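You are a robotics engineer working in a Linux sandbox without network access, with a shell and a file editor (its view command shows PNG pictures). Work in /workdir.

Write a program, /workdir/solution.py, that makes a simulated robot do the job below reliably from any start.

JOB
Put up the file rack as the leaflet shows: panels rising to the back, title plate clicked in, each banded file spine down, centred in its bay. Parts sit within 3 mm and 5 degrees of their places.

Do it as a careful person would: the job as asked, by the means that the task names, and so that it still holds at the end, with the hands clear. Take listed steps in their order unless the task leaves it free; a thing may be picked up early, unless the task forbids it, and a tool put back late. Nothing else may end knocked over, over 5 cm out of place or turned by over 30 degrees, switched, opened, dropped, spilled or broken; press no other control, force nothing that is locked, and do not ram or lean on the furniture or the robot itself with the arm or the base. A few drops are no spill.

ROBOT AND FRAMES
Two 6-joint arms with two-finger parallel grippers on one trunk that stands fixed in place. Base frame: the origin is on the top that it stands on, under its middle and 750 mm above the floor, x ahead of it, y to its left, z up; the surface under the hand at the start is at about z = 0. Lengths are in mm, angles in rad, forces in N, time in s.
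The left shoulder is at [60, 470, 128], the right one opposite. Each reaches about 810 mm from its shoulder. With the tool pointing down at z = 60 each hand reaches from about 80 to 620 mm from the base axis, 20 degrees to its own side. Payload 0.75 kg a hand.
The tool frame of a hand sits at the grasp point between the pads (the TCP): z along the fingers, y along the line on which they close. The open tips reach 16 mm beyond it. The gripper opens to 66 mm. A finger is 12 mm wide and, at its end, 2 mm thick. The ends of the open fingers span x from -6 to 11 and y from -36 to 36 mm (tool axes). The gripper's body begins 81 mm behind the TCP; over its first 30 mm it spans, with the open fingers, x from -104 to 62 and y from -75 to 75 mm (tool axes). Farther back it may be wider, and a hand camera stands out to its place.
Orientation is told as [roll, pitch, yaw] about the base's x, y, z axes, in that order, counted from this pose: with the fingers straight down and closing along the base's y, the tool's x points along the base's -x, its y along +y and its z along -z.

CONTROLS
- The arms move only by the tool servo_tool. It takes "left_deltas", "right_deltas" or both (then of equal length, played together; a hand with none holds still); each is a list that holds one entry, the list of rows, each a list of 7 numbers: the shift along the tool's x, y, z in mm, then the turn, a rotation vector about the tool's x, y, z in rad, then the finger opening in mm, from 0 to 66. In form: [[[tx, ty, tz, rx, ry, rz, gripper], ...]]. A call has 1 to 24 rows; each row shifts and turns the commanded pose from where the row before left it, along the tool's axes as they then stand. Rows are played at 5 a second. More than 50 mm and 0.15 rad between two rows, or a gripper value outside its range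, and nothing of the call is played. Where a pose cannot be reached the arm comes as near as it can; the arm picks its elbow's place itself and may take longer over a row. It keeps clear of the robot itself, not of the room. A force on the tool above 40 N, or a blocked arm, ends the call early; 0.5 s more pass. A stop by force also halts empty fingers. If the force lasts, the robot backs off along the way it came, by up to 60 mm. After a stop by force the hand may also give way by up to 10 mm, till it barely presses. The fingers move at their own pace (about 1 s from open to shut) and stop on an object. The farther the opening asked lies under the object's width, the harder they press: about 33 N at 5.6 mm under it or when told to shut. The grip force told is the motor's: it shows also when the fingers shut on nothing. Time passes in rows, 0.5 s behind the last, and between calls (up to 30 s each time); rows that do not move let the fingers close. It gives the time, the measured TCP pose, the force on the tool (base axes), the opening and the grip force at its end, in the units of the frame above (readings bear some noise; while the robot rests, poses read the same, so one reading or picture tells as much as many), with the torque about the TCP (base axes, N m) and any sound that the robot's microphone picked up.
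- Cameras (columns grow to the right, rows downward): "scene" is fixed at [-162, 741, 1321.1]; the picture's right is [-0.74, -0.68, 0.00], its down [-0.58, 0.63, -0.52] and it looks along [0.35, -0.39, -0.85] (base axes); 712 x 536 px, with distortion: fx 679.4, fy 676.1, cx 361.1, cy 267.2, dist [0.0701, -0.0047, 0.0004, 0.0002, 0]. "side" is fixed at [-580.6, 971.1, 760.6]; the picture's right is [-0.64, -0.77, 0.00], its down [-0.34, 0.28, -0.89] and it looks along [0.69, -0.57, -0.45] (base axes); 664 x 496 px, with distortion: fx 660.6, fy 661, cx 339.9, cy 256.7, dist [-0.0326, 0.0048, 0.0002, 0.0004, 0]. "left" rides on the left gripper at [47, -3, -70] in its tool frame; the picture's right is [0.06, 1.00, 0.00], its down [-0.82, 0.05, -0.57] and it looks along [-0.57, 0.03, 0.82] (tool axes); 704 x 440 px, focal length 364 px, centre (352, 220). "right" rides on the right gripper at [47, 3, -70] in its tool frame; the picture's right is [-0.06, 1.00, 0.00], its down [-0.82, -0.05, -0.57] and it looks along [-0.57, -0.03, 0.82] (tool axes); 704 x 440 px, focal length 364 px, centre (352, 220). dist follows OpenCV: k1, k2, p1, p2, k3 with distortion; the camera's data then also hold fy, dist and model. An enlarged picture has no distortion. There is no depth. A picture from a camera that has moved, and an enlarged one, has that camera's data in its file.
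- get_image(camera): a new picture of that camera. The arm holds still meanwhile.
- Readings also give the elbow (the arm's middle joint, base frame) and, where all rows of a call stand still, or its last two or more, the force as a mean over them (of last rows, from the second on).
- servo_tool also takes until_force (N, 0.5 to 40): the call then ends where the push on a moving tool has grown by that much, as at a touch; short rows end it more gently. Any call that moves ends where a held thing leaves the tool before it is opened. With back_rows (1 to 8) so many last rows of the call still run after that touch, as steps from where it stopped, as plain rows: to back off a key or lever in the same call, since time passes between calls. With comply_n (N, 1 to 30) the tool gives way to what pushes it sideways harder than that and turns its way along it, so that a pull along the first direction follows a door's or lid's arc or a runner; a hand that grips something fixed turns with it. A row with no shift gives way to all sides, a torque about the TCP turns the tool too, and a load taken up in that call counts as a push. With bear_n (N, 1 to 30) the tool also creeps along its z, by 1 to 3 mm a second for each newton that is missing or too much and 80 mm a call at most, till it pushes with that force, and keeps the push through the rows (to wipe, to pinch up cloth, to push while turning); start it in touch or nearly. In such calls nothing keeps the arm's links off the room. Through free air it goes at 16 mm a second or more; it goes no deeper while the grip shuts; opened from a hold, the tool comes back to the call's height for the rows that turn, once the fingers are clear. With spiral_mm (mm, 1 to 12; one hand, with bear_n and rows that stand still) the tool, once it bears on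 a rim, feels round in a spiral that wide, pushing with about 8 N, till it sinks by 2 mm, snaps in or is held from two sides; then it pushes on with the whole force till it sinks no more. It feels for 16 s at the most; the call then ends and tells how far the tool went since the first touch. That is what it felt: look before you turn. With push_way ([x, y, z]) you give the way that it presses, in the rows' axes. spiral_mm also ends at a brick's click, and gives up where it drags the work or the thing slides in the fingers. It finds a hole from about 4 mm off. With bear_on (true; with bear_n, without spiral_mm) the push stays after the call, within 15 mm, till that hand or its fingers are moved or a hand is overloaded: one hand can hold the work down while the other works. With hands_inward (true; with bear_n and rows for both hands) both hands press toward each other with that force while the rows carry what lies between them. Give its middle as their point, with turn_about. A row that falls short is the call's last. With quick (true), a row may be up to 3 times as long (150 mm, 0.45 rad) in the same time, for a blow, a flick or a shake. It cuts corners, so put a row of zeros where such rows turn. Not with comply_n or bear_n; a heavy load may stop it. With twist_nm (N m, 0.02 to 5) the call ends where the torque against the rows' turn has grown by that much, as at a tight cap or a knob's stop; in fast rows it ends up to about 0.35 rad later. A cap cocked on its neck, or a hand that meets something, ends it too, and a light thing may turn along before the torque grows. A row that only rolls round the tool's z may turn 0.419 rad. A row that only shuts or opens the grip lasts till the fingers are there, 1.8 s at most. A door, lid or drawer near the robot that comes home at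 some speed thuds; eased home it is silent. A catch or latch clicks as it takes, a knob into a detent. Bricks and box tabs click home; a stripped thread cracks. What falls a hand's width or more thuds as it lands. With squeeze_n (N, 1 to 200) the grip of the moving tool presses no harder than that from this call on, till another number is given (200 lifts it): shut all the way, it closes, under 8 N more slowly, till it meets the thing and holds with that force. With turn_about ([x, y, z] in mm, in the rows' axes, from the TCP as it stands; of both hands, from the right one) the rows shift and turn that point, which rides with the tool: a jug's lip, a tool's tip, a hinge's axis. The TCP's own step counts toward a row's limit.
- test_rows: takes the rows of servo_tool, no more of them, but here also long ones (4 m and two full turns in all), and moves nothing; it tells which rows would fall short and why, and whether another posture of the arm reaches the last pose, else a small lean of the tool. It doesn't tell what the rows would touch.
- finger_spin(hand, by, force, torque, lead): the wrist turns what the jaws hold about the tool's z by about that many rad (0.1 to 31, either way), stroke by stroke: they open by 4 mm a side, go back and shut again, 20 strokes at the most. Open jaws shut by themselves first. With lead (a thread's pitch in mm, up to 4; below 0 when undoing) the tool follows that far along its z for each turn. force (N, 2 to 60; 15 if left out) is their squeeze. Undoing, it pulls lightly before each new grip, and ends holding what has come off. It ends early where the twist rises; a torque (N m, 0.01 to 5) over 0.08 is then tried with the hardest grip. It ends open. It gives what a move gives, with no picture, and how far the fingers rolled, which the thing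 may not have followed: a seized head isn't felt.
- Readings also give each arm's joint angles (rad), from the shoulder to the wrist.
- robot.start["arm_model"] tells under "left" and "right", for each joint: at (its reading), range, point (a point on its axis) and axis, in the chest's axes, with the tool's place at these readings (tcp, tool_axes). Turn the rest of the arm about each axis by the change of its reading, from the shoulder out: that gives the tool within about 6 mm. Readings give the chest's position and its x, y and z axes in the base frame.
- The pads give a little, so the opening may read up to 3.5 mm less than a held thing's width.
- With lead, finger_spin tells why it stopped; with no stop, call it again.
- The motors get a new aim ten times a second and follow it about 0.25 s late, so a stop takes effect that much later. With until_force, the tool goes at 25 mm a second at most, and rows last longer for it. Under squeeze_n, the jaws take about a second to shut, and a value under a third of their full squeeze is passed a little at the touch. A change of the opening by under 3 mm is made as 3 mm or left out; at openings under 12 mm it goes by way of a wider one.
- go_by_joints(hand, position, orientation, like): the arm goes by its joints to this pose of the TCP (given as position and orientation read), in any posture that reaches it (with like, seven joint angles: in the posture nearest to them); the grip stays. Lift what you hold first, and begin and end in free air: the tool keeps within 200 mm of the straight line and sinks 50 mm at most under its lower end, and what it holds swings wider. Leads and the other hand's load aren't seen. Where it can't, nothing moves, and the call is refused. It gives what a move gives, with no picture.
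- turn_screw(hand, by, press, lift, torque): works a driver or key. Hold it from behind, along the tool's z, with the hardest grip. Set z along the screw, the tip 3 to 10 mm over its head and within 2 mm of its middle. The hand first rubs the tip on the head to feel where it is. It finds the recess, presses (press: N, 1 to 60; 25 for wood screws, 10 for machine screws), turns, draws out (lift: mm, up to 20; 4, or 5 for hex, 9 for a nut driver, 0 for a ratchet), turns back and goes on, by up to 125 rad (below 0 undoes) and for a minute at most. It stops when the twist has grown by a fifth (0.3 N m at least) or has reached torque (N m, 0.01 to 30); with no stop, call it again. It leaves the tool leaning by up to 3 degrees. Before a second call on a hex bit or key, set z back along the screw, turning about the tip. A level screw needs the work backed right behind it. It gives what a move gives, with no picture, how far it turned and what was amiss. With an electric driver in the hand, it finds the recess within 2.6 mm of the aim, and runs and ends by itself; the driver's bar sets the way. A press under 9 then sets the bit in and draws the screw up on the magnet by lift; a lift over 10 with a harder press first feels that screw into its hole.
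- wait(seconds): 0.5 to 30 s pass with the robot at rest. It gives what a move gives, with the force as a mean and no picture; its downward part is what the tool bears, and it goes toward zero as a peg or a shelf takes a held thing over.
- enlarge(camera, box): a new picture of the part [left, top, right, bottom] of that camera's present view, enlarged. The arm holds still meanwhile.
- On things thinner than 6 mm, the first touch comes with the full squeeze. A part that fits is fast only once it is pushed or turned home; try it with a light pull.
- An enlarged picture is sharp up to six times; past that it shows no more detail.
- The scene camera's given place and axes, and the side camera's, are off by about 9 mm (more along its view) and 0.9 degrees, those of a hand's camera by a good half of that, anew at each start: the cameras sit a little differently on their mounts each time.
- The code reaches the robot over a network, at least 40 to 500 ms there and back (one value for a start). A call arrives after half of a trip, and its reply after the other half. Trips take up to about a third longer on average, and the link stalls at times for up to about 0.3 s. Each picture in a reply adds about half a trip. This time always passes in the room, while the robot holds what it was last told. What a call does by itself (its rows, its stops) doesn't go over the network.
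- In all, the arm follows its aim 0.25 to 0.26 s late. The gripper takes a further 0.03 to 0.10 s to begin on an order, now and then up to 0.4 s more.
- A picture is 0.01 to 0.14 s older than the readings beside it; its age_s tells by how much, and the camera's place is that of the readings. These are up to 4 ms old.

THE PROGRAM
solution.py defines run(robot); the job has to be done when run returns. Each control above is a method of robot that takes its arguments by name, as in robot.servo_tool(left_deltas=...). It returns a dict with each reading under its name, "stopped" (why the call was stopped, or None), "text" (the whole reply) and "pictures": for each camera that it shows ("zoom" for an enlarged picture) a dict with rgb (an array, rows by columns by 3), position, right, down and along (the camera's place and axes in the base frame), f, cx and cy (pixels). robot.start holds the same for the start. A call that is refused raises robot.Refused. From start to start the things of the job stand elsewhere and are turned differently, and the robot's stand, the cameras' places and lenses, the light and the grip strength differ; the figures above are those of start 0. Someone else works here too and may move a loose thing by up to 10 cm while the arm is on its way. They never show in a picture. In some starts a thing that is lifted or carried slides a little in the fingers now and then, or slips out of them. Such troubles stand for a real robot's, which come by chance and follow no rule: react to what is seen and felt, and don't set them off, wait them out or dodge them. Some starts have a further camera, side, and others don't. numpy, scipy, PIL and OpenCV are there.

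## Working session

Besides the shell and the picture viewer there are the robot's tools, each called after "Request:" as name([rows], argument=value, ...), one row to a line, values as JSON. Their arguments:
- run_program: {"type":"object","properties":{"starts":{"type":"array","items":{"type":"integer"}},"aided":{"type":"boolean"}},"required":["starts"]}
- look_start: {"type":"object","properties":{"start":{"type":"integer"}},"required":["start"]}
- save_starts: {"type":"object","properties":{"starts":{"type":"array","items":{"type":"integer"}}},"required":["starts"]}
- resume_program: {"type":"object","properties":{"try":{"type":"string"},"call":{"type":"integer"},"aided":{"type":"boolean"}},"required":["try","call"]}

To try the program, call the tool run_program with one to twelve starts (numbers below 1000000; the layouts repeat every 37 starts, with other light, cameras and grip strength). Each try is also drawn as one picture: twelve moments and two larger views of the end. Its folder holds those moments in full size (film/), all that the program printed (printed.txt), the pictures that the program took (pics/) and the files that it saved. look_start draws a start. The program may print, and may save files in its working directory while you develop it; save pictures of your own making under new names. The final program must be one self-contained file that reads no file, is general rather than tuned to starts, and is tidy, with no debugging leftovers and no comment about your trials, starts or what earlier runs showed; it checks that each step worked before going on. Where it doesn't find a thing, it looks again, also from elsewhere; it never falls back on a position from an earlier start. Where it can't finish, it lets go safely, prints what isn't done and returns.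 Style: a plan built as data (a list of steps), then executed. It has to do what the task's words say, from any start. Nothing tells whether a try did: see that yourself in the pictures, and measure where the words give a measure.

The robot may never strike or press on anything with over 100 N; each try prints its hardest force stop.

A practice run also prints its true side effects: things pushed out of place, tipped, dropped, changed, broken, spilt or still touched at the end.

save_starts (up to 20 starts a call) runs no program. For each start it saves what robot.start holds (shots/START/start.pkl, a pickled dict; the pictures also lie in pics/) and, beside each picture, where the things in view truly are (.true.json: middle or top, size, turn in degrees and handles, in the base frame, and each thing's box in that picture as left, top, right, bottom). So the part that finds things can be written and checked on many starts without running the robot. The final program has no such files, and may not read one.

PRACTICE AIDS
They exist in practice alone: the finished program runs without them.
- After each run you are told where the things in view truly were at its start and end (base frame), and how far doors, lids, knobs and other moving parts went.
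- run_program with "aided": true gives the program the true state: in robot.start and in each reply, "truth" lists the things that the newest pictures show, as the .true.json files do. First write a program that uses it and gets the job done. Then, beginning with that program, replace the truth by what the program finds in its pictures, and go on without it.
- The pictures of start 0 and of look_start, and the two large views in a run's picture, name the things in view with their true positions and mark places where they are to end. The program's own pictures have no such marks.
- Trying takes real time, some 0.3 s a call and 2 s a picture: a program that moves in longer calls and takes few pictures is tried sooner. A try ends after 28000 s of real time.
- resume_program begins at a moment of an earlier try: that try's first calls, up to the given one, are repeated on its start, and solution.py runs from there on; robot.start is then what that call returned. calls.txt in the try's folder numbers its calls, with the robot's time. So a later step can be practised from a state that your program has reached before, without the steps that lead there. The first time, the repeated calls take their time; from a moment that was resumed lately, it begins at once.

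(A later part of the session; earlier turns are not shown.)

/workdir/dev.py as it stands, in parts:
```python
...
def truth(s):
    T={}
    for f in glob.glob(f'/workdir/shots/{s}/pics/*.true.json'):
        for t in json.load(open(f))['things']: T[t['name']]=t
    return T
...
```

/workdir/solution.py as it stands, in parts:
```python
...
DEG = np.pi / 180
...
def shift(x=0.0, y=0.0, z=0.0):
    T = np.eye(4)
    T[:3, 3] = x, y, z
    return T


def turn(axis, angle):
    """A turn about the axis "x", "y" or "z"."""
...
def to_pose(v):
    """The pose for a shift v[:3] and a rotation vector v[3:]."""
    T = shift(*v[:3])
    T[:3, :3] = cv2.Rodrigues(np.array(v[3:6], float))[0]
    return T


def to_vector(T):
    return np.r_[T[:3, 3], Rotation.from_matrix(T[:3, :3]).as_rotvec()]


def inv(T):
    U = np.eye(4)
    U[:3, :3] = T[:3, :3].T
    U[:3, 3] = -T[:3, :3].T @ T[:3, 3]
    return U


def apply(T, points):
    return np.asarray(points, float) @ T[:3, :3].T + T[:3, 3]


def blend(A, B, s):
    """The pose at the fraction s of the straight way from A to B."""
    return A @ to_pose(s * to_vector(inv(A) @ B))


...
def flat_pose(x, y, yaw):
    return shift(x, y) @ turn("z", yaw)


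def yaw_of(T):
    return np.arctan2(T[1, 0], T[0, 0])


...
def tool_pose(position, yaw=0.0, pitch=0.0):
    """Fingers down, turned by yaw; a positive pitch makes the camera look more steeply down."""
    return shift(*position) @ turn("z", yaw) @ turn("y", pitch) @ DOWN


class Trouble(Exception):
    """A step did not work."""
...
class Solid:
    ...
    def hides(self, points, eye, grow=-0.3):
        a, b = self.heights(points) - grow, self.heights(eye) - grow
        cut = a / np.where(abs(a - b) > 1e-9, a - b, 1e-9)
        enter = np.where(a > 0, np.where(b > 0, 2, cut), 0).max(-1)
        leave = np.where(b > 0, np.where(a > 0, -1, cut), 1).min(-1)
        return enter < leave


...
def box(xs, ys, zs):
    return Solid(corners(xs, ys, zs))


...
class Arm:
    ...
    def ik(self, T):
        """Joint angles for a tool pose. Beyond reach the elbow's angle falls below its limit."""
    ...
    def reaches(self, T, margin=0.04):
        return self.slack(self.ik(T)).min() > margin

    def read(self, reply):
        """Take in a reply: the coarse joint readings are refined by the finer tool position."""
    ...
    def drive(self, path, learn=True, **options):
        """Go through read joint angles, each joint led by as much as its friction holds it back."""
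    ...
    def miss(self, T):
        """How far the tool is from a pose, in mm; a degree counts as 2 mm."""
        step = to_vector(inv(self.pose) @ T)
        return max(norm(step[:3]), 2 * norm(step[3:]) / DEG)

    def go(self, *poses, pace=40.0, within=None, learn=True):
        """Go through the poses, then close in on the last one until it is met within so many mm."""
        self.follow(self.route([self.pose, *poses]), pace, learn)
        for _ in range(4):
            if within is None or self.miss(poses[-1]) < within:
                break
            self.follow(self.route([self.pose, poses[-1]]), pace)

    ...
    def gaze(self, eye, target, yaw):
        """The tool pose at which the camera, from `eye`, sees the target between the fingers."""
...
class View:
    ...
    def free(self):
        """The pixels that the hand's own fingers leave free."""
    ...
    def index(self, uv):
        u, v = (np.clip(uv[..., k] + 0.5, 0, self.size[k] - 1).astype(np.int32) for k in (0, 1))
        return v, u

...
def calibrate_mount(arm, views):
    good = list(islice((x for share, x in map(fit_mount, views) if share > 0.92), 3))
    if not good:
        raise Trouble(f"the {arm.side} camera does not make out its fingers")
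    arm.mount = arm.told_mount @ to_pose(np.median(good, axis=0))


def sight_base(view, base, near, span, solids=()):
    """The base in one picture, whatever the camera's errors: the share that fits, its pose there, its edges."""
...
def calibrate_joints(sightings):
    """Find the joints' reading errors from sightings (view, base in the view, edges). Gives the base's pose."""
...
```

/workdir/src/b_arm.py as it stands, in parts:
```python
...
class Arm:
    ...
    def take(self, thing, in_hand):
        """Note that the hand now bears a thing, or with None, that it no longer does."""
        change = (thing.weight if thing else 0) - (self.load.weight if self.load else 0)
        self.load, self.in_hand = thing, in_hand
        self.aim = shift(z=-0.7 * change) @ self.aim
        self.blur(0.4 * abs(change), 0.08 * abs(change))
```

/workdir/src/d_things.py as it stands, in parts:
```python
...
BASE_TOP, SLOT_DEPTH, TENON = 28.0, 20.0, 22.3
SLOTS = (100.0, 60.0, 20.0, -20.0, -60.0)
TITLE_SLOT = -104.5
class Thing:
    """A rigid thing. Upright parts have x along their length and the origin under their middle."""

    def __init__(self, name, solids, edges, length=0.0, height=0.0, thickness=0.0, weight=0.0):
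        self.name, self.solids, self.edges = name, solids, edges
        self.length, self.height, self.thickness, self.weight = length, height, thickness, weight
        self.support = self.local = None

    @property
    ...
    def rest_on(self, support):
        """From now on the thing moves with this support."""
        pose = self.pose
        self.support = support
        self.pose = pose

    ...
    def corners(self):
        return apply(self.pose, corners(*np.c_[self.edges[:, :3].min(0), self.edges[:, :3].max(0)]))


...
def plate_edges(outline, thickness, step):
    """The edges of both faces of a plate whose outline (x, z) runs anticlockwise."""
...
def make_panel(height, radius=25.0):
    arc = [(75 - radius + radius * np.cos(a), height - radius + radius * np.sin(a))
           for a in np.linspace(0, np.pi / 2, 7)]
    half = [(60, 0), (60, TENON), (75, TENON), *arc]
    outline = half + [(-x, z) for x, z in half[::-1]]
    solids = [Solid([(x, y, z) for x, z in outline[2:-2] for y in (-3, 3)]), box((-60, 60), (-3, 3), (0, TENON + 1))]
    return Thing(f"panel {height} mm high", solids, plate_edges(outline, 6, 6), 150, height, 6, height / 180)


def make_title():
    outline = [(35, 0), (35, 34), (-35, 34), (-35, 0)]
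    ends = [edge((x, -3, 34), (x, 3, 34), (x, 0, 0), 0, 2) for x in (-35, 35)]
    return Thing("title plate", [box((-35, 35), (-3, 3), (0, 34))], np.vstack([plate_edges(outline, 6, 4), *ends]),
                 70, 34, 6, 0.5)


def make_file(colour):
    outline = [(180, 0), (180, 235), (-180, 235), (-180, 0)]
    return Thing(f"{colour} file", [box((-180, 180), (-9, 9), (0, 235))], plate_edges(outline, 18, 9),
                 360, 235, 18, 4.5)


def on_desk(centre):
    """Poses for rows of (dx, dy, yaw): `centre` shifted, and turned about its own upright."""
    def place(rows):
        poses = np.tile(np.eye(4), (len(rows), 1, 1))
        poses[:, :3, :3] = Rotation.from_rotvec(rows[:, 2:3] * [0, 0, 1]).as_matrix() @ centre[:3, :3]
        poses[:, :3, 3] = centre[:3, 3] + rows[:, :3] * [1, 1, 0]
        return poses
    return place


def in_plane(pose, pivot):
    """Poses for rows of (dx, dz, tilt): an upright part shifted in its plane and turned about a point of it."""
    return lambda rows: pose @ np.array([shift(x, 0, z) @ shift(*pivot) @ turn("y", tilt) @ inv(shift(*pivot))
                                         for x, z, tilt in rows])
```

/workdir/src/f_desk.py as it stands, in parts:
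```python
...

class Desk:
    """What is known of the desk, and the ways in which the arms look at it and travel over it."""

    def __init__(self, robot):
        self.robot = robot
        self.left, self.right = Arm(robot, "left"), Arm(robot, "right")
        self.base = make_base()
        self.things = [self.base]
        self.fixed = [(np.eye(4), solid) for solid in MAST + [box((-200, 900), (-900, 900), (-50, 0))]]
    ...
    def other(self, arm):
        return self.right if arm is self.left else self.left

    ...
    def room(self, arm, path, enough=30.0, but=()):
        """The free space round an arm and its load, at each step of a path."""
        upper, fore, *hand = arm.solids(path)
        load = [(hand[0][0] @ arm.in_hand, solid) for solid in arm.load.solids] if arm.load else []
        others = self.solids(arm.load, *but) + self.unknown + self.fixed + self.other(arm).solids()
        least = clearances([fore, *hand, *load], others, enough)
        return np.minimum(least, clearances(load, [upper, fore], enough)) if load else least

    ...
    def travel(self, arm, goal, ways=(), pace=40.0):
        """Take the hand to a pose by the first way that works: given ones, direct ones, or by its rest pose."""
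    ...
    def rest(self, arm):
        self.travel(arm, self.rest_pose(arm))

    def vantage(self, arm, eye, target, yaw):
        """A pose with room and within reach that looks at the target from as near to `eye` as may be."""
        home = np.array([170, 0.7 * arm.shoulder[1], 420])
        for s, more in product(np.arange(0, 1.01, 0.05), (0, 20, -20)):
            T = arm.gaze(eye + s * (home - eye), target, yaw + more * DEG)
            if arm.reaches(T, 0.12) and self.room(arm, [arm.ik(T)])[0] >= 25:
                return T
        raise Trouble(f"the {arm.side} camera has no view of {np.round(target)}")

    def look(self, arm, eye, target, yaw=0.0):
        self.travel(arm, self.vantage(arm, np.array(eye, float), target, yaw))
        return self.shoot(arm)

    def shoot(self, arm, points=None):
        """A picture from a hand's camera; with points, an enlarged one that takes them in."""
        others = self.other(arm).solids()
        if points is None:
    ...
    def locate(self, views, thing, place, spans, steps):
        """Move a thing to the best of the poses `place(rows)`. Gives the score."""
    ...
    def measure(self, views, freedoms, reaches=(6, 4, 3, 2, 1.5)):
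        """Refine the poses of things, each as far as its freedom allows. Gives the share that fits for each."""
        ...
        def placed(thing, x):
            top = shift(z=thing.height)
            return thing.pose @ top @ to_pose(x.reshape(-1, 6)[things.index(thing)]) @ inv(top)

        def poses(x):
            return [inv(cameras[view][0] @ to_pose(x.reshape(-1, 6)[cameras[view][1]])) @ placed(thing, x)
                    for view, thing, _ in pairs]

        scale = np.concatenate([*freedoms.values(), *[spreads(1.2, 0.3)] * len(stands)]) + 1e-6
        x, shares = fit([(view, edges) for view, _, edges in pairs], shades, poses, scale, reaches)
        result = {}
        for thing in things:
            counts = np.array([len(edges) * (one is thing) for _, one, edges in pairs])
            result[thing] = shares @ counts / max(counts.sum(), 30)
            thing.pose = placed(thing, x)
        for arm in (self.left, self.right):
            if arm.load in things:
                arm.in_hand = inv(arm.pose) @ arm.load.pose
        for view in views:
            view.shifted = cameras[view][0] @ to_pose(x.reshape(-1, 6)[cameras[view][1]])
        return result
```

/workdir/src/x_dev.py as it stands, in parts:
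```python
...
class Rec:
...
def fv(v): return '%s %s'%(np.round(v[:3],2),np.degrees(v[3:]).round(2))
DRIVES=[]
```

View /workdir/m.png

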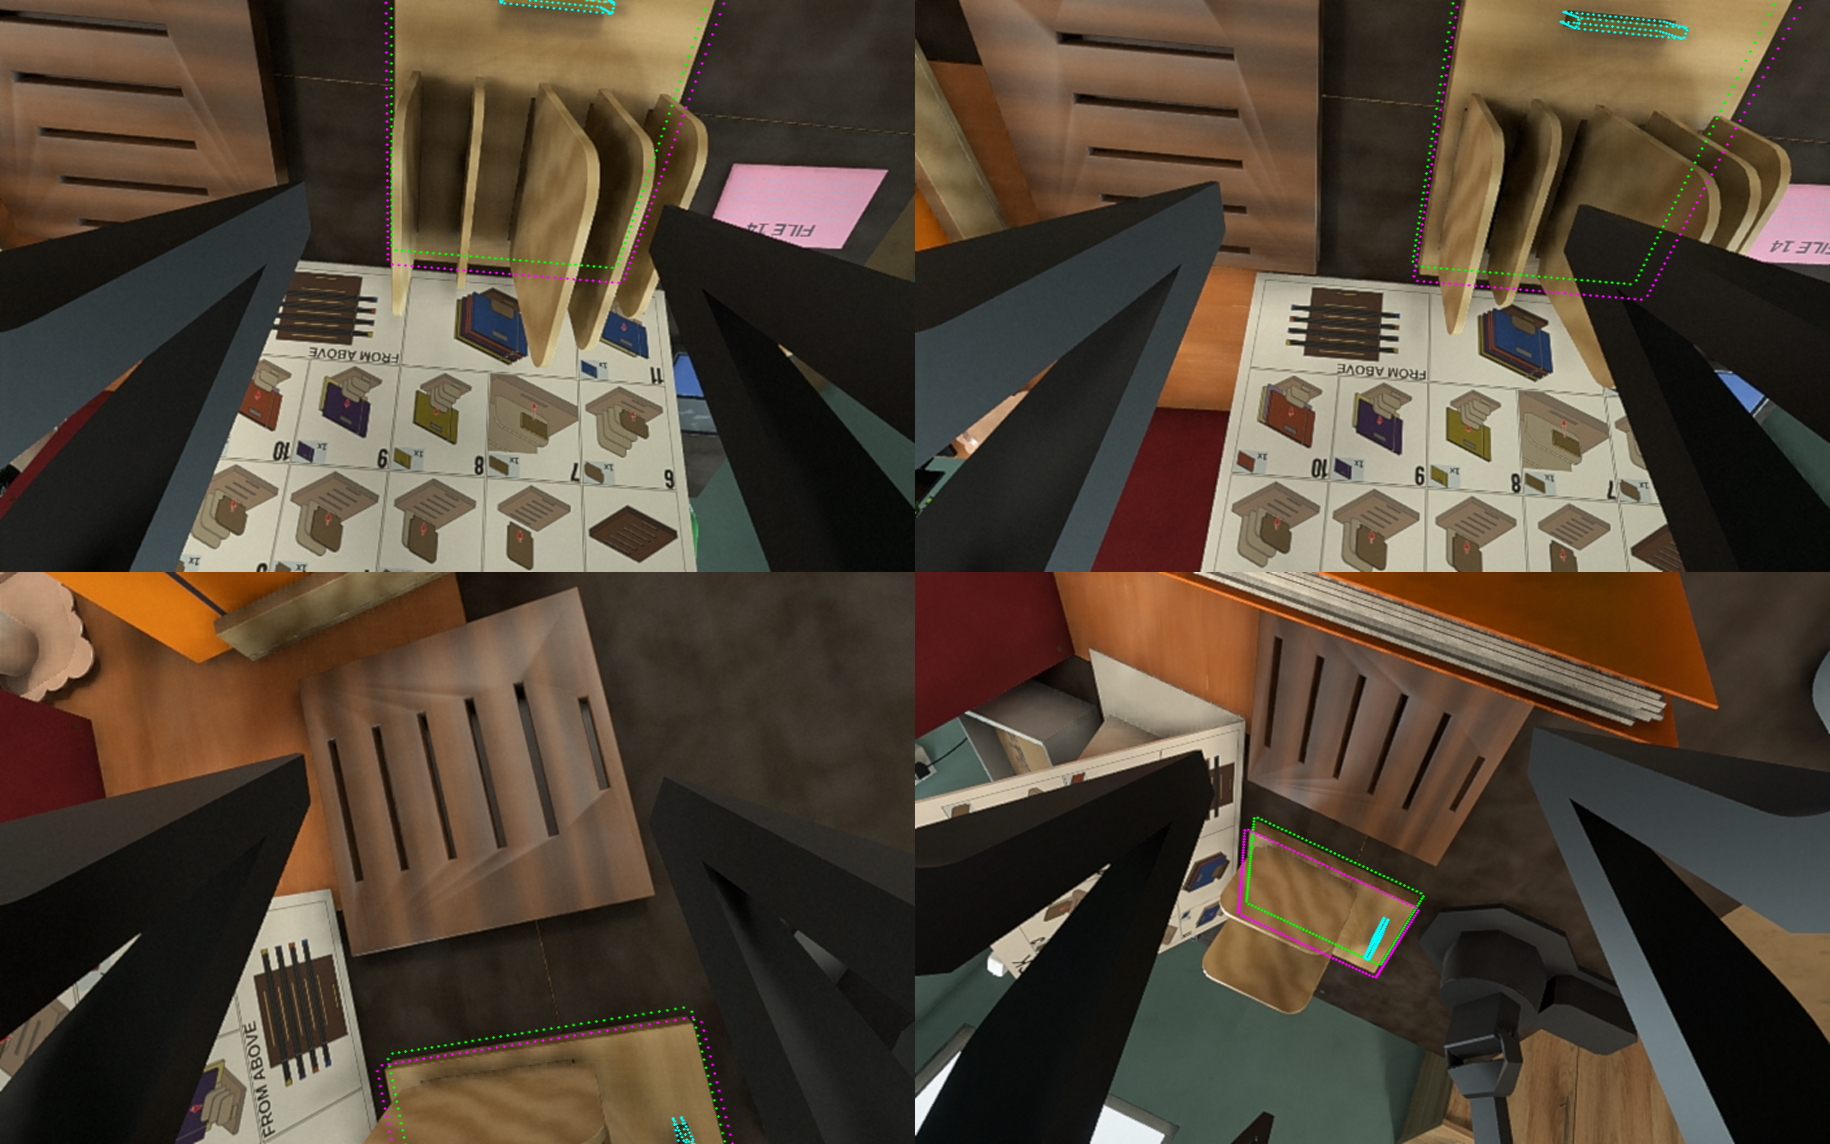

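```bash
cd /workdir && python - <<'E'
p='src/f_desk.py'; s=open(p).read()
a=s.index("    def vantage("); b=s.index("    def look(")
s=s[:a]+'''    def vantage(self, arm, eye, target, yaw):
        """A pose with room and within reach that looks at the target from as near to `eye` as may be."""
        target, solids = np.array(target, float), self.fixed + self.other(arm).solids()
        for offset, more in product(EYE_OFFSETS, (0, 20, -20)):
            T = arm.gaze(eye + offset, target, yaw + more * DEG)
            if (arm.reaches(T, 0.12) and self.room(arm, [arm.ik(T)])[0] >= 25 and not any(
                    solid.hides(apply(inv(pose), [target]), apply(inv(pose), eye + offset)) for pose, solid in solids)):
                return T
        raise Trouble(f"the {arm.side} camera has no view of {np.round(target)}")

    def turn_to(self, arm, eye, target, yaw=0.0):
        goal = self.vantage(arm, eye, target, yaw)
        if arm.miss(goal) > 15:
            self.travel(arm, goal)

'''+s[b:]
s=s.replace("        self.travel(arm, self.vantage(arm, np.array(eye, float), target, yaw))\n","        self.turn_to(arm, eye, target, yaw)\n")
s=s.replace('''class Desk:''','''EYE_OFFSETS = np.array(sorted(product(range(-120, 121, 30), range(-240, 241, 30), range(-60, 151, 30)), key=norm))


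class Desk:''')
s=s.replace('''            top = shift(z=thing.height)
            return thing.pose @ top @ to_pose(x.reshape(-1, 6)[things.index(thing)]) @ inv(top)
''','''            top = shift(z=thing.height)
            pose = placed(thing.support, x) @ thing.local if thing.support in things else thing.pose
            return pose @ top @ to_pose(x.reshape(-1, 6)[things.index(thing)]) @ inv(top)
''')
s=s.replace('''        for thing in things:
            counts = np.array([len(edges) * (one is thing) for _, one, edges in pairs])
            result[thing] = shares @ counts / max(counts.sum(), 30)
            thing.pose = placed(thing, x)
''','''        for thing, pose in [(thing, placed(thing, x)) for thing in things]:
            counts = np.array([len(edges) * (one is thing) for _, one, edges in pairs])
            result[thing] = shares @ counts / max(counts.sum(), 30)
            thing.pose = pose
''')
s=s.replace('''        for view in views:
            view.shifted = cameras[view][0] @ to_pose(x.reshape(-1, 6)[cameras[view][1]])
''','''        for view in views:  # DEV
            view.shifted = cameras[view][0] @ to_pose(x.reshape(-1, 6)[cameras[view][1]])  # DEV
''')
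open(p,'w').write(s)
p='src/d_things.py'; s=open(p).read()
s=s.replace("        self.support = self.local = None\n","        self.support = self.local = self.home = None\n")
open(p,'w').write(s)
E
cat > src/h_job.py <<'E'


# ---------------------------------------------------------------- the job

ON_DESK = np.array([5, 5, 0, 0, 0, 1.5 * DEG])
UPRIGHT = np.array([3, 2, 3, 0.6 * DEG, 1.5 * DEG, 0.8 * DEG])
SETTLED = np.array([0.5, 0.5, 0.2, 0.3 * DEG, 0.1 * DEG, 0.2 * DEG])


class Job(Survey):
    """The steps of putting up the rack. The left hand sets the parts in while the right one watches."""

    # ---- measuring

    def fault(self, part):
        """How far the middle of a part is from its place: shift and turn in the axes of that place."""
        middle = shift(z=part.height / 2)
        return to_vector(inv(self.base.pose @ part.home @ middle) @ part.pose @ middle)

    def sits(self, part, mm=2.0):
        fault = self.fault(part)
        return norm(fault[:3]) < mm and norm(fault[3:]) < 3 * DEG

    def take_post(self, part):
        """Bring the right camera to where it sees a part go in."""
        eye, target, yaw = POSTS[part.kind]
        self.turn_to(self.right, apply(self.base.pose, eye), apply(self.base.pose, target), yaw * DEG)

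    def watch(self, part, arm=None):
        """Measure a part that is at or over its place against the base."""
        arm = arm or self.right
        foot = apply(self.base.pose @ part.home, corners((-part.length / 2, part.length / 2), (-30, 30), (10, 50)))
        views = [self.shoot(arm, points) for points in (part.corners, self.base.corners, foot)]
        self.locate(views[:1], part, in_plane(part.pose, (0, 0, part.height)), (12, 8, 6 * DEG), (4, 4, 2 * DEG))
        riders = {thing: SETTLED for thing in self.things if thing.support is self.base}
        shares = self.measure(views, {self.base: ON_DESK, **riders, part: UPRIGHT})
        NOTE('watch', self, part, shares, views)  # DEV

    # ---- handling

    def grasp(self, arm, part, grip, opening):
        """Take a part from above with the tool at `grip` in the part's frame."""
        arm.grip(opening)
        goal = part.pose @ grip
        self.travel(arm, shift(z=45) @ goal)
        arm.go(shift(z=28) @ goal, pace=15, within=1.5)
        arm.go(goal, pace=15, within=1.5)
        arm.grip(0)
        if not -2.5 < arm.gap - part.thickness < 1.5:
            raise Trouble(f"the {part.name} is not between the fingers")
        slip = to_vector(inv(part.pose) @ arm.pose @ inv(grip))
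        part.rest_on(None)
        arm.take(part, inv(to_pose(slip * [1, 0, 1, 0, 1, 0]) @ grip))

    def holding(self, arm, pose):
        """The tool pose at which the arm's load has this pose."""
        return pose @ inv(arm.in_hand)

    def release(self, arm, opening):
        arm.take(None, None)
        arm.grip(opening)
        arm.go(shift(z=45) @ arm.pose, pace=12)

    def over_home(self, part, height, along=0.0, tilt=0.0, aside=0.0):
        """The left tool's pose with the part over its place, tilted about the left end of its foot."""
        end = shift(-min(part.length / 2, 60))
        return self.holding(self.left, self.base.pose @ part.home @ shift(along, aside, height)
                            @ end @ turn("y", -tilt * DEG) @ inv(end))

    def foot(self, part):
        """Where the left end of the part's foot is, counted from its place."""
        end = np.array([-min(part.length / 2, 60), 0, 0])
        return apply(inv(self.base.pose @ part.home) @ part.pose, end) - end

    def enter_slot(self, part):
        """Put one corner of the held plate's foot into its slot, then the rest of the foot."""
        arm, rim = self.left, BASE_TOP - part.home[2, 3]
        for _ in range(3):
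            arm.go(self.over_home(part, rim + 8, 4, 4), pace=10)
            self.watch(part)
            arm.go(self.over_home(part, rim + 3, 4, 4), pace=8, within=0.6)
            c0 = self.foot(part)  # DEV
            arm.go(self.over_home(part, rim - 5, 4, 4), pace=8, free=False)
            c1 = self.foot(part)  # DEV
            if self.foot(part)[2] > rim - 2.5:
                arm.drive([arm.ik(self.over_home(part, rim - 5, 4, 4, aside)) - arm.offset
                           for aside in (1, 2, 3, 4, 2, 0, -1, -2, -3, -4, -2, 0)], free=False)
            print('    enter', c0, c1, self.foot(part))  # DEV
            if self.foot(part)[2] < rim - 2.5:
                arm.go(*(self.over_home(part, rim - depth, along, tilt)
                         for depth, along, tilt in ((5, -2.5, 4), (6, -2.5, 2), (11, -1, 0))), pace=4, free=False)
                return
        raise Trouble(f"the {part.name} does not find its slot")

    def settle(self, part):
        part.rest_on(self.base)
        self.watch(part)
        if not self.sits(part):
            raise Trouble(f"the {part.name} does not sit in its place")

    # ---- steps

    def make_room(self):
        """Slide the base to the left if the files would otherwise run into their stand."""
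        ends = apply(inv(self.stand.pose) @ self.base.pose, [(x, -180, 0) for x in (-50, 90)])
        way = min(132 - ends[:, 1].min(), 44)
        if way < 8:
            return
        arm, grip = self.left, tool_pose((0, 20, BASE_TOP + 10), -90 * DEG)
        self.rest(self.right)
        arm.grip(38)
        self.travel(arm, shift(z=30) @ self.base.pose @ grip)
        arm.go(shift(z=10) @ self.base.pose @ grip, pace=10, within=0.7)
        arm.go(shift(z=-2) @ self.base.pose @ grip, pace=6, free=False)
        print('    room', way, fv(to_vector(inv(self.base.pose @ grip) @ arm.pose)))  # DEV
        arm.grip(0)
        start = arm.pose
        arm.go(shift(y=way) @ start, pace=10, free=False)
        print('    room', arm.gap, fv(to_vector(inv(start) @ arm.pose)))  # DEV
        self.base.pose = shift(*(arm.pose - start)[:2, 3]) @ self.base.pose
        arm.go(arm.pose, free=False)
        self.release(arm, 38)
        self.rest(arm)
        self.take_post(self.panels[0])
        self.find_base()

    def put_panel(self, panel):
        arm = self.left
        self.take_post(panel)
        lean = 20 if self.base.pose[1, 3] < 60 else 10
        self.grasp(arm, panel, tool_pose((-35, 0, panel.height - 8), 0, -lean * DEG), 34)
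        arm.go(shift(z=25) @ arm.pose, pace=10)
        arm.go(shift(z=140) @ arm.pose, pace=30)
        hover = self.over_home(panel, SLOT_DEPTH + 25)
        self.travel(arm, hover, [[shift(-30, 100, 120) @ hover, shift(-10, 30, 70) @ hover]])
        self.enter_slot(panel)
        arm.go(self.over_home(panel, -3), pace=6, free=False)
        print('    in', self.foot(panel), fv(self.fault(panel)))  # DEV
        self.release(arm, 24)
        self.settle(panel)

    def put_title(self, title):
        arm = self.left
        self.take_post(title)
        self.grasp(arm, title, tool_pose((0, 0, title.height + 4)), 24)
        arm.go(shift(z=22) @ arm.pose, pace=10)
        self.travel(arm, self.over_home(title, SLOT_DEPTH + 25))
        self.enter_slot(title)
        for depth in (3, 8, 14, 20, 26):
            arm.go(self.over_home(title, -depth), pace=6, free=False)
            print('    in', self.foot(title), fv(self.fault(title)), arm.force)  # DEV
            if "click" in arm.reply["text"]:
                break
        arm.go(arm.pose, free=False)
        self.release(arm, 16)
        self.settle(title)

    def fetch_file(self, file):
        """With the right hand, stand a file on the free desk before the rack, turned as it will go in."""
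        arm, start = self.right, file.pose
        spot = flat_pose(112, self.base.pose[1, 3] / 2 + 20, 90 * DEG)
        self.turn_to(self.left, (130, spot[1, 3] + 330, 400), apply(spot, (0, 0, 120)), -90 * DEG)
        self.grasp(arm, file, tool_pose((0, 0, file.height - 6), 0, -35 * DEG), 36)
        arm.go(self.holding(arm, start @ shift(-5, 0, 15)), pace=10)
        arm.go(self.holding(arm, start @ shift(-40, 0, 60)), pace=20)
        y, between = apply(start, (-200, 0, 0))[1], (apply(start, (-200, 0, 0))[1] + spot[1, 3]) / 2
        high = [start @ shift(-70, 0, 170), start @ shift(-100, 0, 275),
                flat_pose(200, y, yaw_of(start) / 2 + 45 * DEG) @ shift(z=280),
                flat_pose(115, between, 90 * DEG) @ shift(z=200)]
        low = [start @ shift(-170, 0, 65), flat_pose(70, y - 30, 30 * DEG) @ shift(z=70),
               flat_pose(95, between, 65 * DEG) @ shift(z=70)]
        self.travel(arm, self.holding(arm, spot @ shift(z=30)),
                    [[self.holding(arm, pose) for pose in way] for way in (high, low)], 30)
        arm.go(self.holding(arm, spot @ shift(z=8)), pace=10, within=1.5)
        arm.go(self.holding(arm, spot @ shift(z=-4)), pace=6, free=False)
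        print('    stand', fv(to_vector(inv(spot) @ file.pose)))  # DEV
        self.release(arm, 60)
        file.pose = flat_pose(*file.pose[:2, 3], yaw_of(file.pose))
        NOTE('stood', self, file, {}, [])  # DEV

    def put_file(self, file):
        arm = self.left
        self.fetch_file(file)
        self.rest(self.right)
        self.grasp(arm, file, tool_pose((0, 0, file.height - 6), np.pi, -35 * DEG), 60)
        arm.go(shift(z=20) @ arm.pose, pace=10)
        height = max(panel.height for panel in self.panels if abs(panel.home[0, 3] - file.home[0, 3]) < 30)
        along = next(along for along in range(0, 300, 20) if arm.reaches(self.over_home(file, height, along), 0.1))
        hover = self.over_home(file, height, along)
        self.travel(arm, hover, [[shift(z=height + 30) @ shift(y=along) @ arm.pose,
                                  shift(x=-80, z=20) @ hover]], 30)
        self.take_post(file)
        self.watch(file)
        arm.go(self.over_home(file, height - 10, along), pace=10, within=1.5)
        arm.go(self.over_home(file, height - 60, along), self.over_home(file, 12, 10), pace=15, free=False)
        self.watch(file)
        arm.go(self.over_home(file, 4), pace=8, within=0.7)
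        arm.go(self.over_home(file, -4), pace=6, free=False)
        print('    in', fv(self.fault(file)))  # DEV
        self.release(arm, 27)
        self.settle(file)
E
cat > src/g_survey.py <<'E'


# ---------------------------------------------------------------- finding the things

HEIGHTS = (170, 150, 130, 110, 90)
COLOURS = ("yellow", "purple", "orange", "blue")
POSTS = {"panel": ((-210, -130, 340), (30, 0, 60), 20), "title": ((-240, -150, 220), (-104, 0, 35), 45),
         "file": ((-240, -130, 340), (20, -40, 120), 20)}


class Survey(Desk):
    def __init__(self, robot):
        super().__init__(robot)
        self.panels, self.title = [make_panel(height) for height in HEIGHTS], make_title()
        self.files = [make_file(colour) for colour in COLOURS]
        self.stand, self.holder = make_stand(), make_holder()
        for panel, x in zip(self.panels, SLOTS):
            panel.home = flat_pose(x, 0, -90 * DEG) @ shift(z=BASE_TOP - SLOT_DEPTH)
        self.title.home = flat_pose(TITLE_SLOT, 0, -90 * DEG) @ shift(z=BASE_TOP - SLOT_DEPTH)
        for file, x in zip(self.files, SLOTS):
            file.home = flat_pose(x - 20, 0, 90 * DEG) @ shift(z=BASE_TOP)
        self.things += [*self.panels, self.title, *self.files, self.stand, self.holder]

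    def find_base(self):
        view = self.shoot(self.right)
        score = self.locate([view], self.base, on_desk(self.base.pose), (24, 24, 8 * DEG), (8, 8, 4 * DEG))
        shares = self.measure([view], {self.base: ON_DESK})
        NOTE('base', self, self.base, shares, [view])  # DEV
E
python - <<'E'
p='/workdir/src/d_things.py'; s=open(p).read()
s=s.replace('''def on_desk(''','''def make_stand():
    walls = [box((-130, 130), (y - 13, y + 13), (0, 50)) for y in (-54, 0, 54)]
    walls += [box((-130, 130), (s * 93, s * 105), (0, 50)) for s in (-1, 1)]
    return Thing("stand", walls, None)


def make_holder():
    return Thing("holder", [box((-125, 125), (-106, 106), (0, 24))], None)


def on_desk(''')
s=s.replace("        self.name, self.solids, self.edges = name, solids, edges\n","        self.kind, self.name, self.solids, self.edges = kind, name or kind, solids, edges\n")
s=s.replace("def __init__(self, name, solids, edges, length=0.0, height=0.0, thickness=0.0, weight=0.0):","def __init__(self, kind, solids, edges, length=0.0, height=0.0, thickness=0.0, weight=0.0, name=None):")
s=s.replace('''Thing(f"panel {height} mm high", solids, plate_edges(outline, 6, 6), 150, height, 6, height / 180)''','''Thing("panel", solids, plate_edges(outline, 6, 6), 150, height, 6, height / 180, f"{height} mm panel")''')
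s=s.replace('''Thing("title plate", [box''','''Thing("title", [box''').replace("70, 34, 6, 0.5)",'70, 34, 6, 0.5, "title plate")')
s=s.replace('''Thing(f"{colour} file", [box''','''Thing("file", [box''').replace("360, 235, 18, 4.5)",'360, 235, 18, 4.5, f"{colour} file")')
open(p,'w').write(s)
E
cat >> src/x_dev.py <<'E'
KEEP=[]
TN={'170':'tallest rack','150':'tall rack','130':'medium rack','110':'low rack','90 ':'lowest rack','tit':'title','bas':'slotted'}
def true_of(rb,part):
    key=TN.get(part.name[:3],part.name.split()[0]+' banded'); return [t for n,t in rb.truth.items() if n.startswith(key)][0]
def NOTE(tag,J,part,shares,views):
    rb=J.robot; s='  %s %s'%(tag,part.name[:6])
    if shares: s+=' sh %.2f/%.2f'%(shares.get(J.base,0),shares.get(part,0))
    if rb.truth:
        t=true_of(rb,part); c=apply(part.pose,(0,0,part.height/2))
        if part is J.base or tag=='stood': s+=' err %s %s'%((c-t['centre']).round(1),t['tilt'])
        else:
            b=np.array(true_of(rb,J.base)['centre']); s+=' err %s'%((c-J.base.pose[:3,3])-(t['centre']-b*[1,1,0])).round(1)+' t%d'%t['tilt']
    if part.home is not None: s+=' fault '+fv(J.fault(part))
    print(s)
    KEEP.append((tag,[dict(rgb=v.rgb.astype(np.uint8),f=v.f,centre=v.centre,size=v.size,cam=v.pose,shifted=getattr(v,'shifted',v.pose),mask=np.packbits(v.free()),others=v.others and [(T,S.points) for T,S in v.others]) for v in views],part.name,{t.name:t.pose for t in J.things}))
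E
cat > e7.py <<'E'
def run(robot):
    rb=Rec(robot); J=D=Job(rb); B=rb.T('slotted'); y=B[1,3]; L,R,base=D.left,D.right,D.base
    try:
        D.rest(R)
        VL=[D.look(L,np.add((320,y,0),d),(320,y,28),yaw*DEG) for d,yaw in (((-110,60,390),0),((-130,-30,380),35),((-60,90,390),70),((-190,60,380),-50),((-10,170,380),-90))]
        D.rest(L)
        VR=[D.look(R,np.add((320,y,0),d),(320,y,28),yaw*DEG) for d,yaw in (((-190,-120,380),-10),((-130,-150,390),40),((-20,-170,390),100),((-220,-60,380),60),((-60,-130,390),20))]
        calibrate_mount(L,VL); calibrate_mount(R,VR)
        Z=[(v,*sight_base(v,base,B,24)) for v in VL+VR]; base.pose,sh=calibrate_joints([(v,P,e) for v,s,P,e in Z if s>.8]); print(sh,base.pose[:2,3]-B[:2,3])
        off=base.pose@inv(B)
        for p in J.panels: p.pose=off@rb.T(TN[p.name[:3]])@shift(z=5)
        for f in J.files: f.pose=off@rb.T(f.name.split()[0]+' banded')@shift(z=8)
        J.title.pose=off@rb.T('title')@shift(z=8)@turn('z',-90*DEG)
        J.stand.pose=mid=blend(J.files[0].pose,J.files[3].pose,.5)@shift(z=-8); J.holder.pose=J.title.pose@turn('z',90*DEG)@shift(95,0,-8)
        D.unknown=[(mid,box((-200,400),(-600,-125),(0,140))),(np.eye(4),box((455,900),(mid[1,3]+200,900),(0,270)))]
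        steps=[(J.make_room,)]+[(J.put_panel,p) for p in J.panels]+[(J.put_title,J.title)]+[(J.put_file,f) for f in J.files]
        for f,*a in steps:
            print(f.__name__,rb.n,L.reply['time'])
            try: f(*a)
            except Trouble as t:
                print(t)
                if 'sit in' not in str(t): break
    except Trouble as t: print(t)
    finally: pickle.dump(KEEP,open('keep.pkl','wb')); pickle.dump(DRIVES,open('drives.pkl','wb'))
E
cat src/[a-x]*.py e7.py > solution.py; python -c "import solution"
```

```text
(no output)
```

Request:
run_program(starts=[20,14], aided=true)

```text
start 20: the program ran to its end; ended at 358 s after 177 calls; force stops 1, the hardest at 44 N; side effects: rack base is still touched; rack tag is still touched; picture: runs/017_start20/film.png
truly, at the start (base frame, mm): slotted rack base middle [320.0, 210.0, 14.0], turned -90.0 degrees; lowest rack panel middle [345.0, 486.0, 50.0], turned -90.0 degrees; low rack panel middle [345.0, 618.0, 60.0], turned -90.0 degrees; medium rack panel middle [345.0, 442.0, 70.0], turned -90.0 degrees; tall rack panel middle [345.0, 574.0, 80.0], turned -90.0 degrees; tallest rack panel middle [345.0, 536.0, 90.0], turned -90.0 degrees; blue banded file middle [374.0, -99.0, 126.0], turned -85.0 degrees; orange banded file middle [365.0, 9.0, 126.0], turned -85.0 degrees; purple banded file middle [379.0, -153.0, 126.0], turned -85.0 degrees; yellow banded file middle [370.0, -45.0, 126.0], turned -85.0 degrees; title plate middle [220.0, 530.0, 25.0], turned -90.0 degrees; dusting cloth middle [333.0, -418.0, 83.0], its own corners [[461.0, -401.0, 75.0], [450.0, -387.0, 80.0], [452.0, -384.0, 86.0], [452.0, -410.0, 91.0]], 27% lying open; black-spined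 folder cover middle [411.0, -442.0, 63.0], turned to -0.0 degrees (shut 0.0, open 182.0); sky-blue folder cover middle [433.0, -441.0, 71.0], turned to -0.0 degrees (shut 0.0, open 182.0); video adapter box flap middle [319.0, -672.0, 118.0], turned to 0.0 degrees (shut 0.0, open 165.0); sky-blue folder middle [439.0, -428.0, 68.0], turned -98.0 degrees
truly, at the end (base frame, mm): slotted rack base middle [318.0, 236.0, 14.0], turned -90.0 degrees; lowest rack panel middle [258.0, 236.0, 53.0], turned 180.0 degrees; low rack panel middle [300.0, 236.0, 63.0], turned -180.0 degrees; medium rack panel middle [338.0, 236.0, 73.0], turned 180.0 degrees; tall rack panel middle [378.0, 236.0, 83.0], turned -180.0 degrees; tallest rack panel middle [418.0, 236.0, 93.0], turned -180.0 degrees; blue banded file middle [374.0, -99.0, 126.0], turned -85.0 degrees; orange banded file middle [365.0, 9.0, 126.0], turned -85.0 degrees; purple banded file middle [379.0, -153.0, 126.0], turned -85.0 degrees; yellow banded file middle [370.0, -45.0, 126.0], turned -85.0 degrees; title plate middle [214.0, 236.0, 33.0], turned -90.0 degrees; panel holder middle [315.0, 530.0, 10.0], turned -90.0 degrees; folder stand middle [372.0, -72.0, 25.0], turned -85.0 degrees; file rack leaflet middle [554.0, 480.0, 133.0], turned -90.0 degrees
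truly, parts that move: black-spined folder cover turns from 0 (shut) to 182 (open) degrees: -0 at the start, -0 to -0 on the way, -0 at the end; sky-blue folder cover turns from 0 (shut) to 182 (open) degrees: -0 at the start, -0 to -0 on the way, -0 at the end; video adapter box flap turns from 0 (shut) to 165 (open) degrees: 0 at the start, 0 to 0 on the way, 0 at the end
.97/0.94 err [0.7 0.7 0.3] t2 fault [-6.75  1.66 30.29] [-0.16 -1.91 -0.19]
    enter [ 4.13 -0.21 21.68] [ 4.67  0.64 15.88] [ 4.67  0.64 15.88]
    in [0.71 1.92 0.77] [0.46 0.92 0.95] [ 0.53 -0.17 -0.21]
  watch 170 mm sh 0.87/0.95 err [ 3.7  3.6 -1.3] t3 fault [-2.73  0.71 -1.34] [ 1.68 -0.32 -0.35]
the 170 mm panel does not sit in its place
put_panel 67 141.8
  watch 150 mm sh 0.95/0.95 err [0.3 1.  1.2] t4 fault [-3.99  2.34 33.17] [ 0.14 -4.01 -0.25]
    enter [ 4.31  0.34 23.17] [ 4.6  -0.21 16.2 ] [ 4.6  -0.21 16.2 ]
    in [0.35 2.1  0.33] [0.23 1.61 0.42] [ 0.35 -0.09 -0.03]
  watch 150 mm sh 0.79/1.00 err [ 0.7 -0.5 -0.1] t3 fault [ 0.3  -2.3  -0.07] [ 1.83 -0.28  0.07]
the 150 mm panel does not sit in its place
put_panel 90 186.7
  watch 130 mm sh 0.96/0.95 err [ 0.7 -0.5  1.1] t4 fault [-1.52  0.73 33.1 ] [-0.04 -4.19  0.03]
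    enter [ 3.86 -0.5  23.13] [ 4.1  -0.04 15.18] [ 4.1  -0.04 15.18]
    in [0.48 1.59 0.5 ] [0.43 1.01 0.54] [ 0.33 -0.04 -0.2 ]
  watch 130 mm sh 0.84/0.96 err [ 0.1 -0.4  1.3] t0 fault [0.39 0.14 1.28] [ 0.52 -0.12 -0.03]
put_panel 112 231.1
  watch 110 mm sh 0.96/0.96 err [-0.6 -0.4  1. ] t4 fault [-1.66  2.37 33.  ] [ 0.38 -4.15  0.01]
    enter [ 3.6  -0.01 23.25] [ 3.95 -0.24 15.56] [ 3.95 -0.24 15.56]
    in [0.61 1.43 1.14] [0.52 1.28 1.25] [ 0.16 -0.1   0.  ]
  watch 110 mm sh 0.82/0.97 err [ 0.1 -0.3  1.2] t0 fault [0.3  0.09 1.25] [ 0.68 -0.06  0.08]
put_panel 136 275.7
  watch 90 mm  sh 0.92/0.94 err [-0.2 -0.8  1. ] t4 fault [-2.21  1.83 33.02] [ 0.11 -4.31  0.2 ]
    enter [ 4.02  0.01 23.09] [ 3.61  0.01 15.32] [ 3.61  0.01 15.32]
    in [0.18 1.43 0.97] [0.04 1.07 1.15] [ 0.45 -0.18 -0.01]
  watch 90 mm  sh 0.70/1.00 err [-0.  -0.2 -0.2] t0 fault [ 0.13 -0.02 -0.18] [ 0.43 -0.15 -0.16]
put_title 158 318.3
  watch title  sh 0.86/1.00 err [ 0.9  1.9 -1.2] t4 fault [-0.02  4.42 30.83] [ 0.11 -3.95  1.05]
    enter [ 3.89 -0.2  22.67] [ 4.11  0.93 15.69] [ 4.11  0.93 15.69]
   #175 ['heard: snap']
    in [-0.52  1.53  5.99] [-0.67  1.35  6.28] [ 0.67 -0.48  0.03] [-4.9 11.5 28.9]
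    in [1.22 1.64 1.87] [0.9  1.38 2.53] [ 0.81 -1.08 -0.02] [-5.2 11.1 30.6]
   #177 ['stopped in row 8 (left hand): the force on the tool passed its limit at 44 N (the readings are from after the stop); the commanded pose is now the measured one']
the left arm was stopped: stopped in row 8 (left hand): the force on the tool passed its limit at 44 N (the readings are from after the stop); the commanded pose is now the measured one

start 14: the program ran to its end; ended at 758 s after 399 calls; force stops 0; side effects: none; picture: runs/017_start14/film.png
truly, at the start (base frame, mm): slotted rack base middle [320.0, 10.0, 14.0], turned -90.0 degrees; lowest rack panel middle [345.0, 286.0, 50.0], turned -90.0 degrees; low rack panel middle [345.0, 418.0, 60.0], turned -90.0 degrees; medium rack panel middle [345.0, 242.0, 70.0], turned -90.0 degrees; tall rack panel middle [345.0, 374.0, 80.0], turned -90.0 degrees; tallest rack panel middle [345.0, 336.0, 90.0], turned -90.0 degrees; blue banded file middle [374.0, -328.0, 126.0], turned -101.0 degrees; orange banded file middle [395.0, -222.0, 126.0], turned -101.0 degrees; purple banded file middle [363.0, -381.0, 126.0], turned -101.0 degrees; yellow banded file middle [384.0, -275.0, 126.0], turned -101.0 degrees; title plate middle [220.0, 330.0, 25.0], turned -90.0 degrees; panel holder middle [315.0, 330.0, 10.0], turned -90.0 degrees; file rack leaflet middle [554.0, 280.0, 133.0], turned -90.0 degrees; folder stand middle [379.0, -301.0, 25.0], turned -101.0 degrees; document envelope middle [694.0, -34.0, 186.0], turned -88.0 degrees; document envelope middle [718.0, -33.0, 181.0], turned -88.0 degrees
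truly, at the end (base frame, mm): slotted rack base middle [320.0, 11.0, 14.0], turned -90.0 degrees; lowest rack panel middle [260.0, 12.0, 53.0], turned 180.0 degrees; low rack panel middle [300.0, 11.0, 63.0], turned 180.0 degrees; medium rack panel middle [340.0, 11.0, 73.0], turned 180.0 degrees; tall rack panel middle [380.0, 10.0, 83.0], turned 180.0 degrees; tallest rack panel middle [420.0, 10.0, 93.0], turned 180.0 degrees; blue banded file middle [283.0, 9.0, 146.0], turned 0.0 degrees; orange banded file middle [322.0, 9.0, 146.0], turned 0.0 degrees; purple banded file middle [362.0, 14.0, 146.0], turned -1.0 degrees; yellow banded file middle [401.0, 10.0, 146.0], turned -1.0 degrees; title plate middle [216.0, 12.0, 33.0], turned -90.0 degrees; folder stand middle [379.0, -301.0, 25.0], turned -101.0 degrees; document envelope middle [694.0, -34.0, 186.0], turned -88.0 degrees; panel holder middle [315.0, 330.0, 10.0], turned -90.0 degrees; file rack leaflet middle [554.0, 280.0, 133.0], turned -90.0 degrees
truly, parts that move: black-spined folder cover turns from 0 (shut) to 182 (open) degrees: -0 at the start, -0 to -0 on the way, -0 at the end; stationery drawer slides from 0 (shut) to 270 (open) mm: 0 at the start, 0 to 0 on the way, 0 at the end; sky-blue folder cover turns from 0 (shut) to 182 (open) degrees: -0 at the start, -0 to -0 on the way, -0 at the end
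 3.8 20.9]
    in [ 1.58 -3.75  6.29] [ 1.34 -4.1   6.77] [-0.18 -0.78 -0.66] [-5.3  7.7 24.1]
    in [ 2.89 -3.58  4.76] [ 2.46 -3.99  5.62] [ 0.08 -1.42 -0.63] [-6.8 12.9 25.5]
    in [ 4.12 -3.62  2.85] [ 3.47 -4.14  4.12] [ 0.23 -2.11 -0.74] [-7.4 11.2 27. ]
    in [ 5.58 -3.53 -0.21] [ 4.82 -4.    1.27] [ 0.25 -2.45 -0.66] [-8.9 15.6 26.3]
  watch title  sh 0.78/0.95 err [-2.7 -0.8  2.7] t0 fault [ 0.94 -2.21 10.72] [-0.34 -1.52 -0.54]
the title plate does not sit in its place
put_file 194 347.2
    stand [4.75 0.19 0.03] [ 0.05 -0.73 -0.03]
  stood yellow err [-0.2 -1.8 -0.5] 0 fault [ 19.03 288.74 -28.  ] [0.   0.   0.59]
  watch yellow sh 0.78/1.00 err [1.3 3.  0.2] t1 fault [175.87   0.59 174.66] [-0.3   0.49  0.46]
  watch yellow sh 1.00/0.98 err [-1.8  0.9  1.1] t3 fault [ 2.59 -2.23 13.62] [-0.23  3.02 -0.87]
    in [ 0.2  -0.17  1.84] [-0.65  0.41 -0.05]
  watch yellow sh 1.00/0.91 err [-0.1  0.9  0.4] t0 fault [ 0.63 -0.89  0.9 ] [-0.46  0.28 -0.43]
put_file 243 451.4
    stand [ 3.62 -0.76  0.09] [-0.02 -0.6  -0.03]
  stood purple err [-0.2 -1.6 -0.5] 0 fault [ 18.02 247.25 -28.  ] [-0.    0.    0.48]
  watch purple sh 1.00/1.00 err [ 2.3  1.5 -1.3] t1 fault [ 75.94  -2.64 152.22] [ 0.18  1.04 -0.23]
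  watch purple sh 0.85/0.85 err [-1.9  0.6  1.8] t0 fault [10.03  1.97 16.27] [-0.15  0.03 -0.16]
    in [0.58 0.16 1.59] [-0.21  0.13  0.24]
  watch purple sh 0.82/0.94 err [-1.8  1.6  1.1] t0 fault [ 0.89 -0.19  1.64] [-0.34  0.28  0.03]
put_file 296 559.5
    stand [3.93 0.49 0.01] [ 0.24 -0.65 -0.2 ]
  stood orange err [-0.5 -1.9 -0.5] 0 fault [ 19.03 208.46 -28.  ] [0.   0.   0.28]
  watch orange sh 0.71/1.00 err [ 1.7  4.4 -1.9] t1 fault [ 20.43  -2.51 130.61] [ 0.33  0.99 -0.2 ]
  watch orange sh 0.69/0.94 err [-0.3  0.5  0.3] t1 fault [ 8.51  1.35 13.79] [ 0.76 -0.2  -0.27]
    in [-1.57 -0.23  0.4 ] [-0.32  0.58  0.09]
  watch orange sh 0.58/0.97 err [-0.6  0.6  0.6] t0 fault [-1.4  -0.4   1.14] [-0.23  0.27  0.34]
put_file 351 662.9
    stand [7.73 0.84 8.8 ] [ 0.06 -1.71  0.17]
  stood blue f err [ 0.2  3.2 -0.5] 0 fault [ 23.32 168.39 -28.  ] [0.   0.   0.44]
  watch blue f sh 0.69/0.97 err [-0.2  0.2 -0.7] t1 fault [ -8.1    0.18 112.85] [0.5  0.26 0.2 ]
  watch blue f sh 0.70/0.97 err [-1.3  1.2  0.5] t1 fault [11.02  1.37  8.99] [ 0.59  0.38 -0.21]
    in [-2.1  -0.82  0.59] [-0.19  0.61  0.02]
  watch blue f sh 0.81/0.93 err [-1.2  1.   0.3] t0 fault [-1.19 -1.77  0.78] [-0.27  0.34  0.08]
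the blue file does not sit in its place
```

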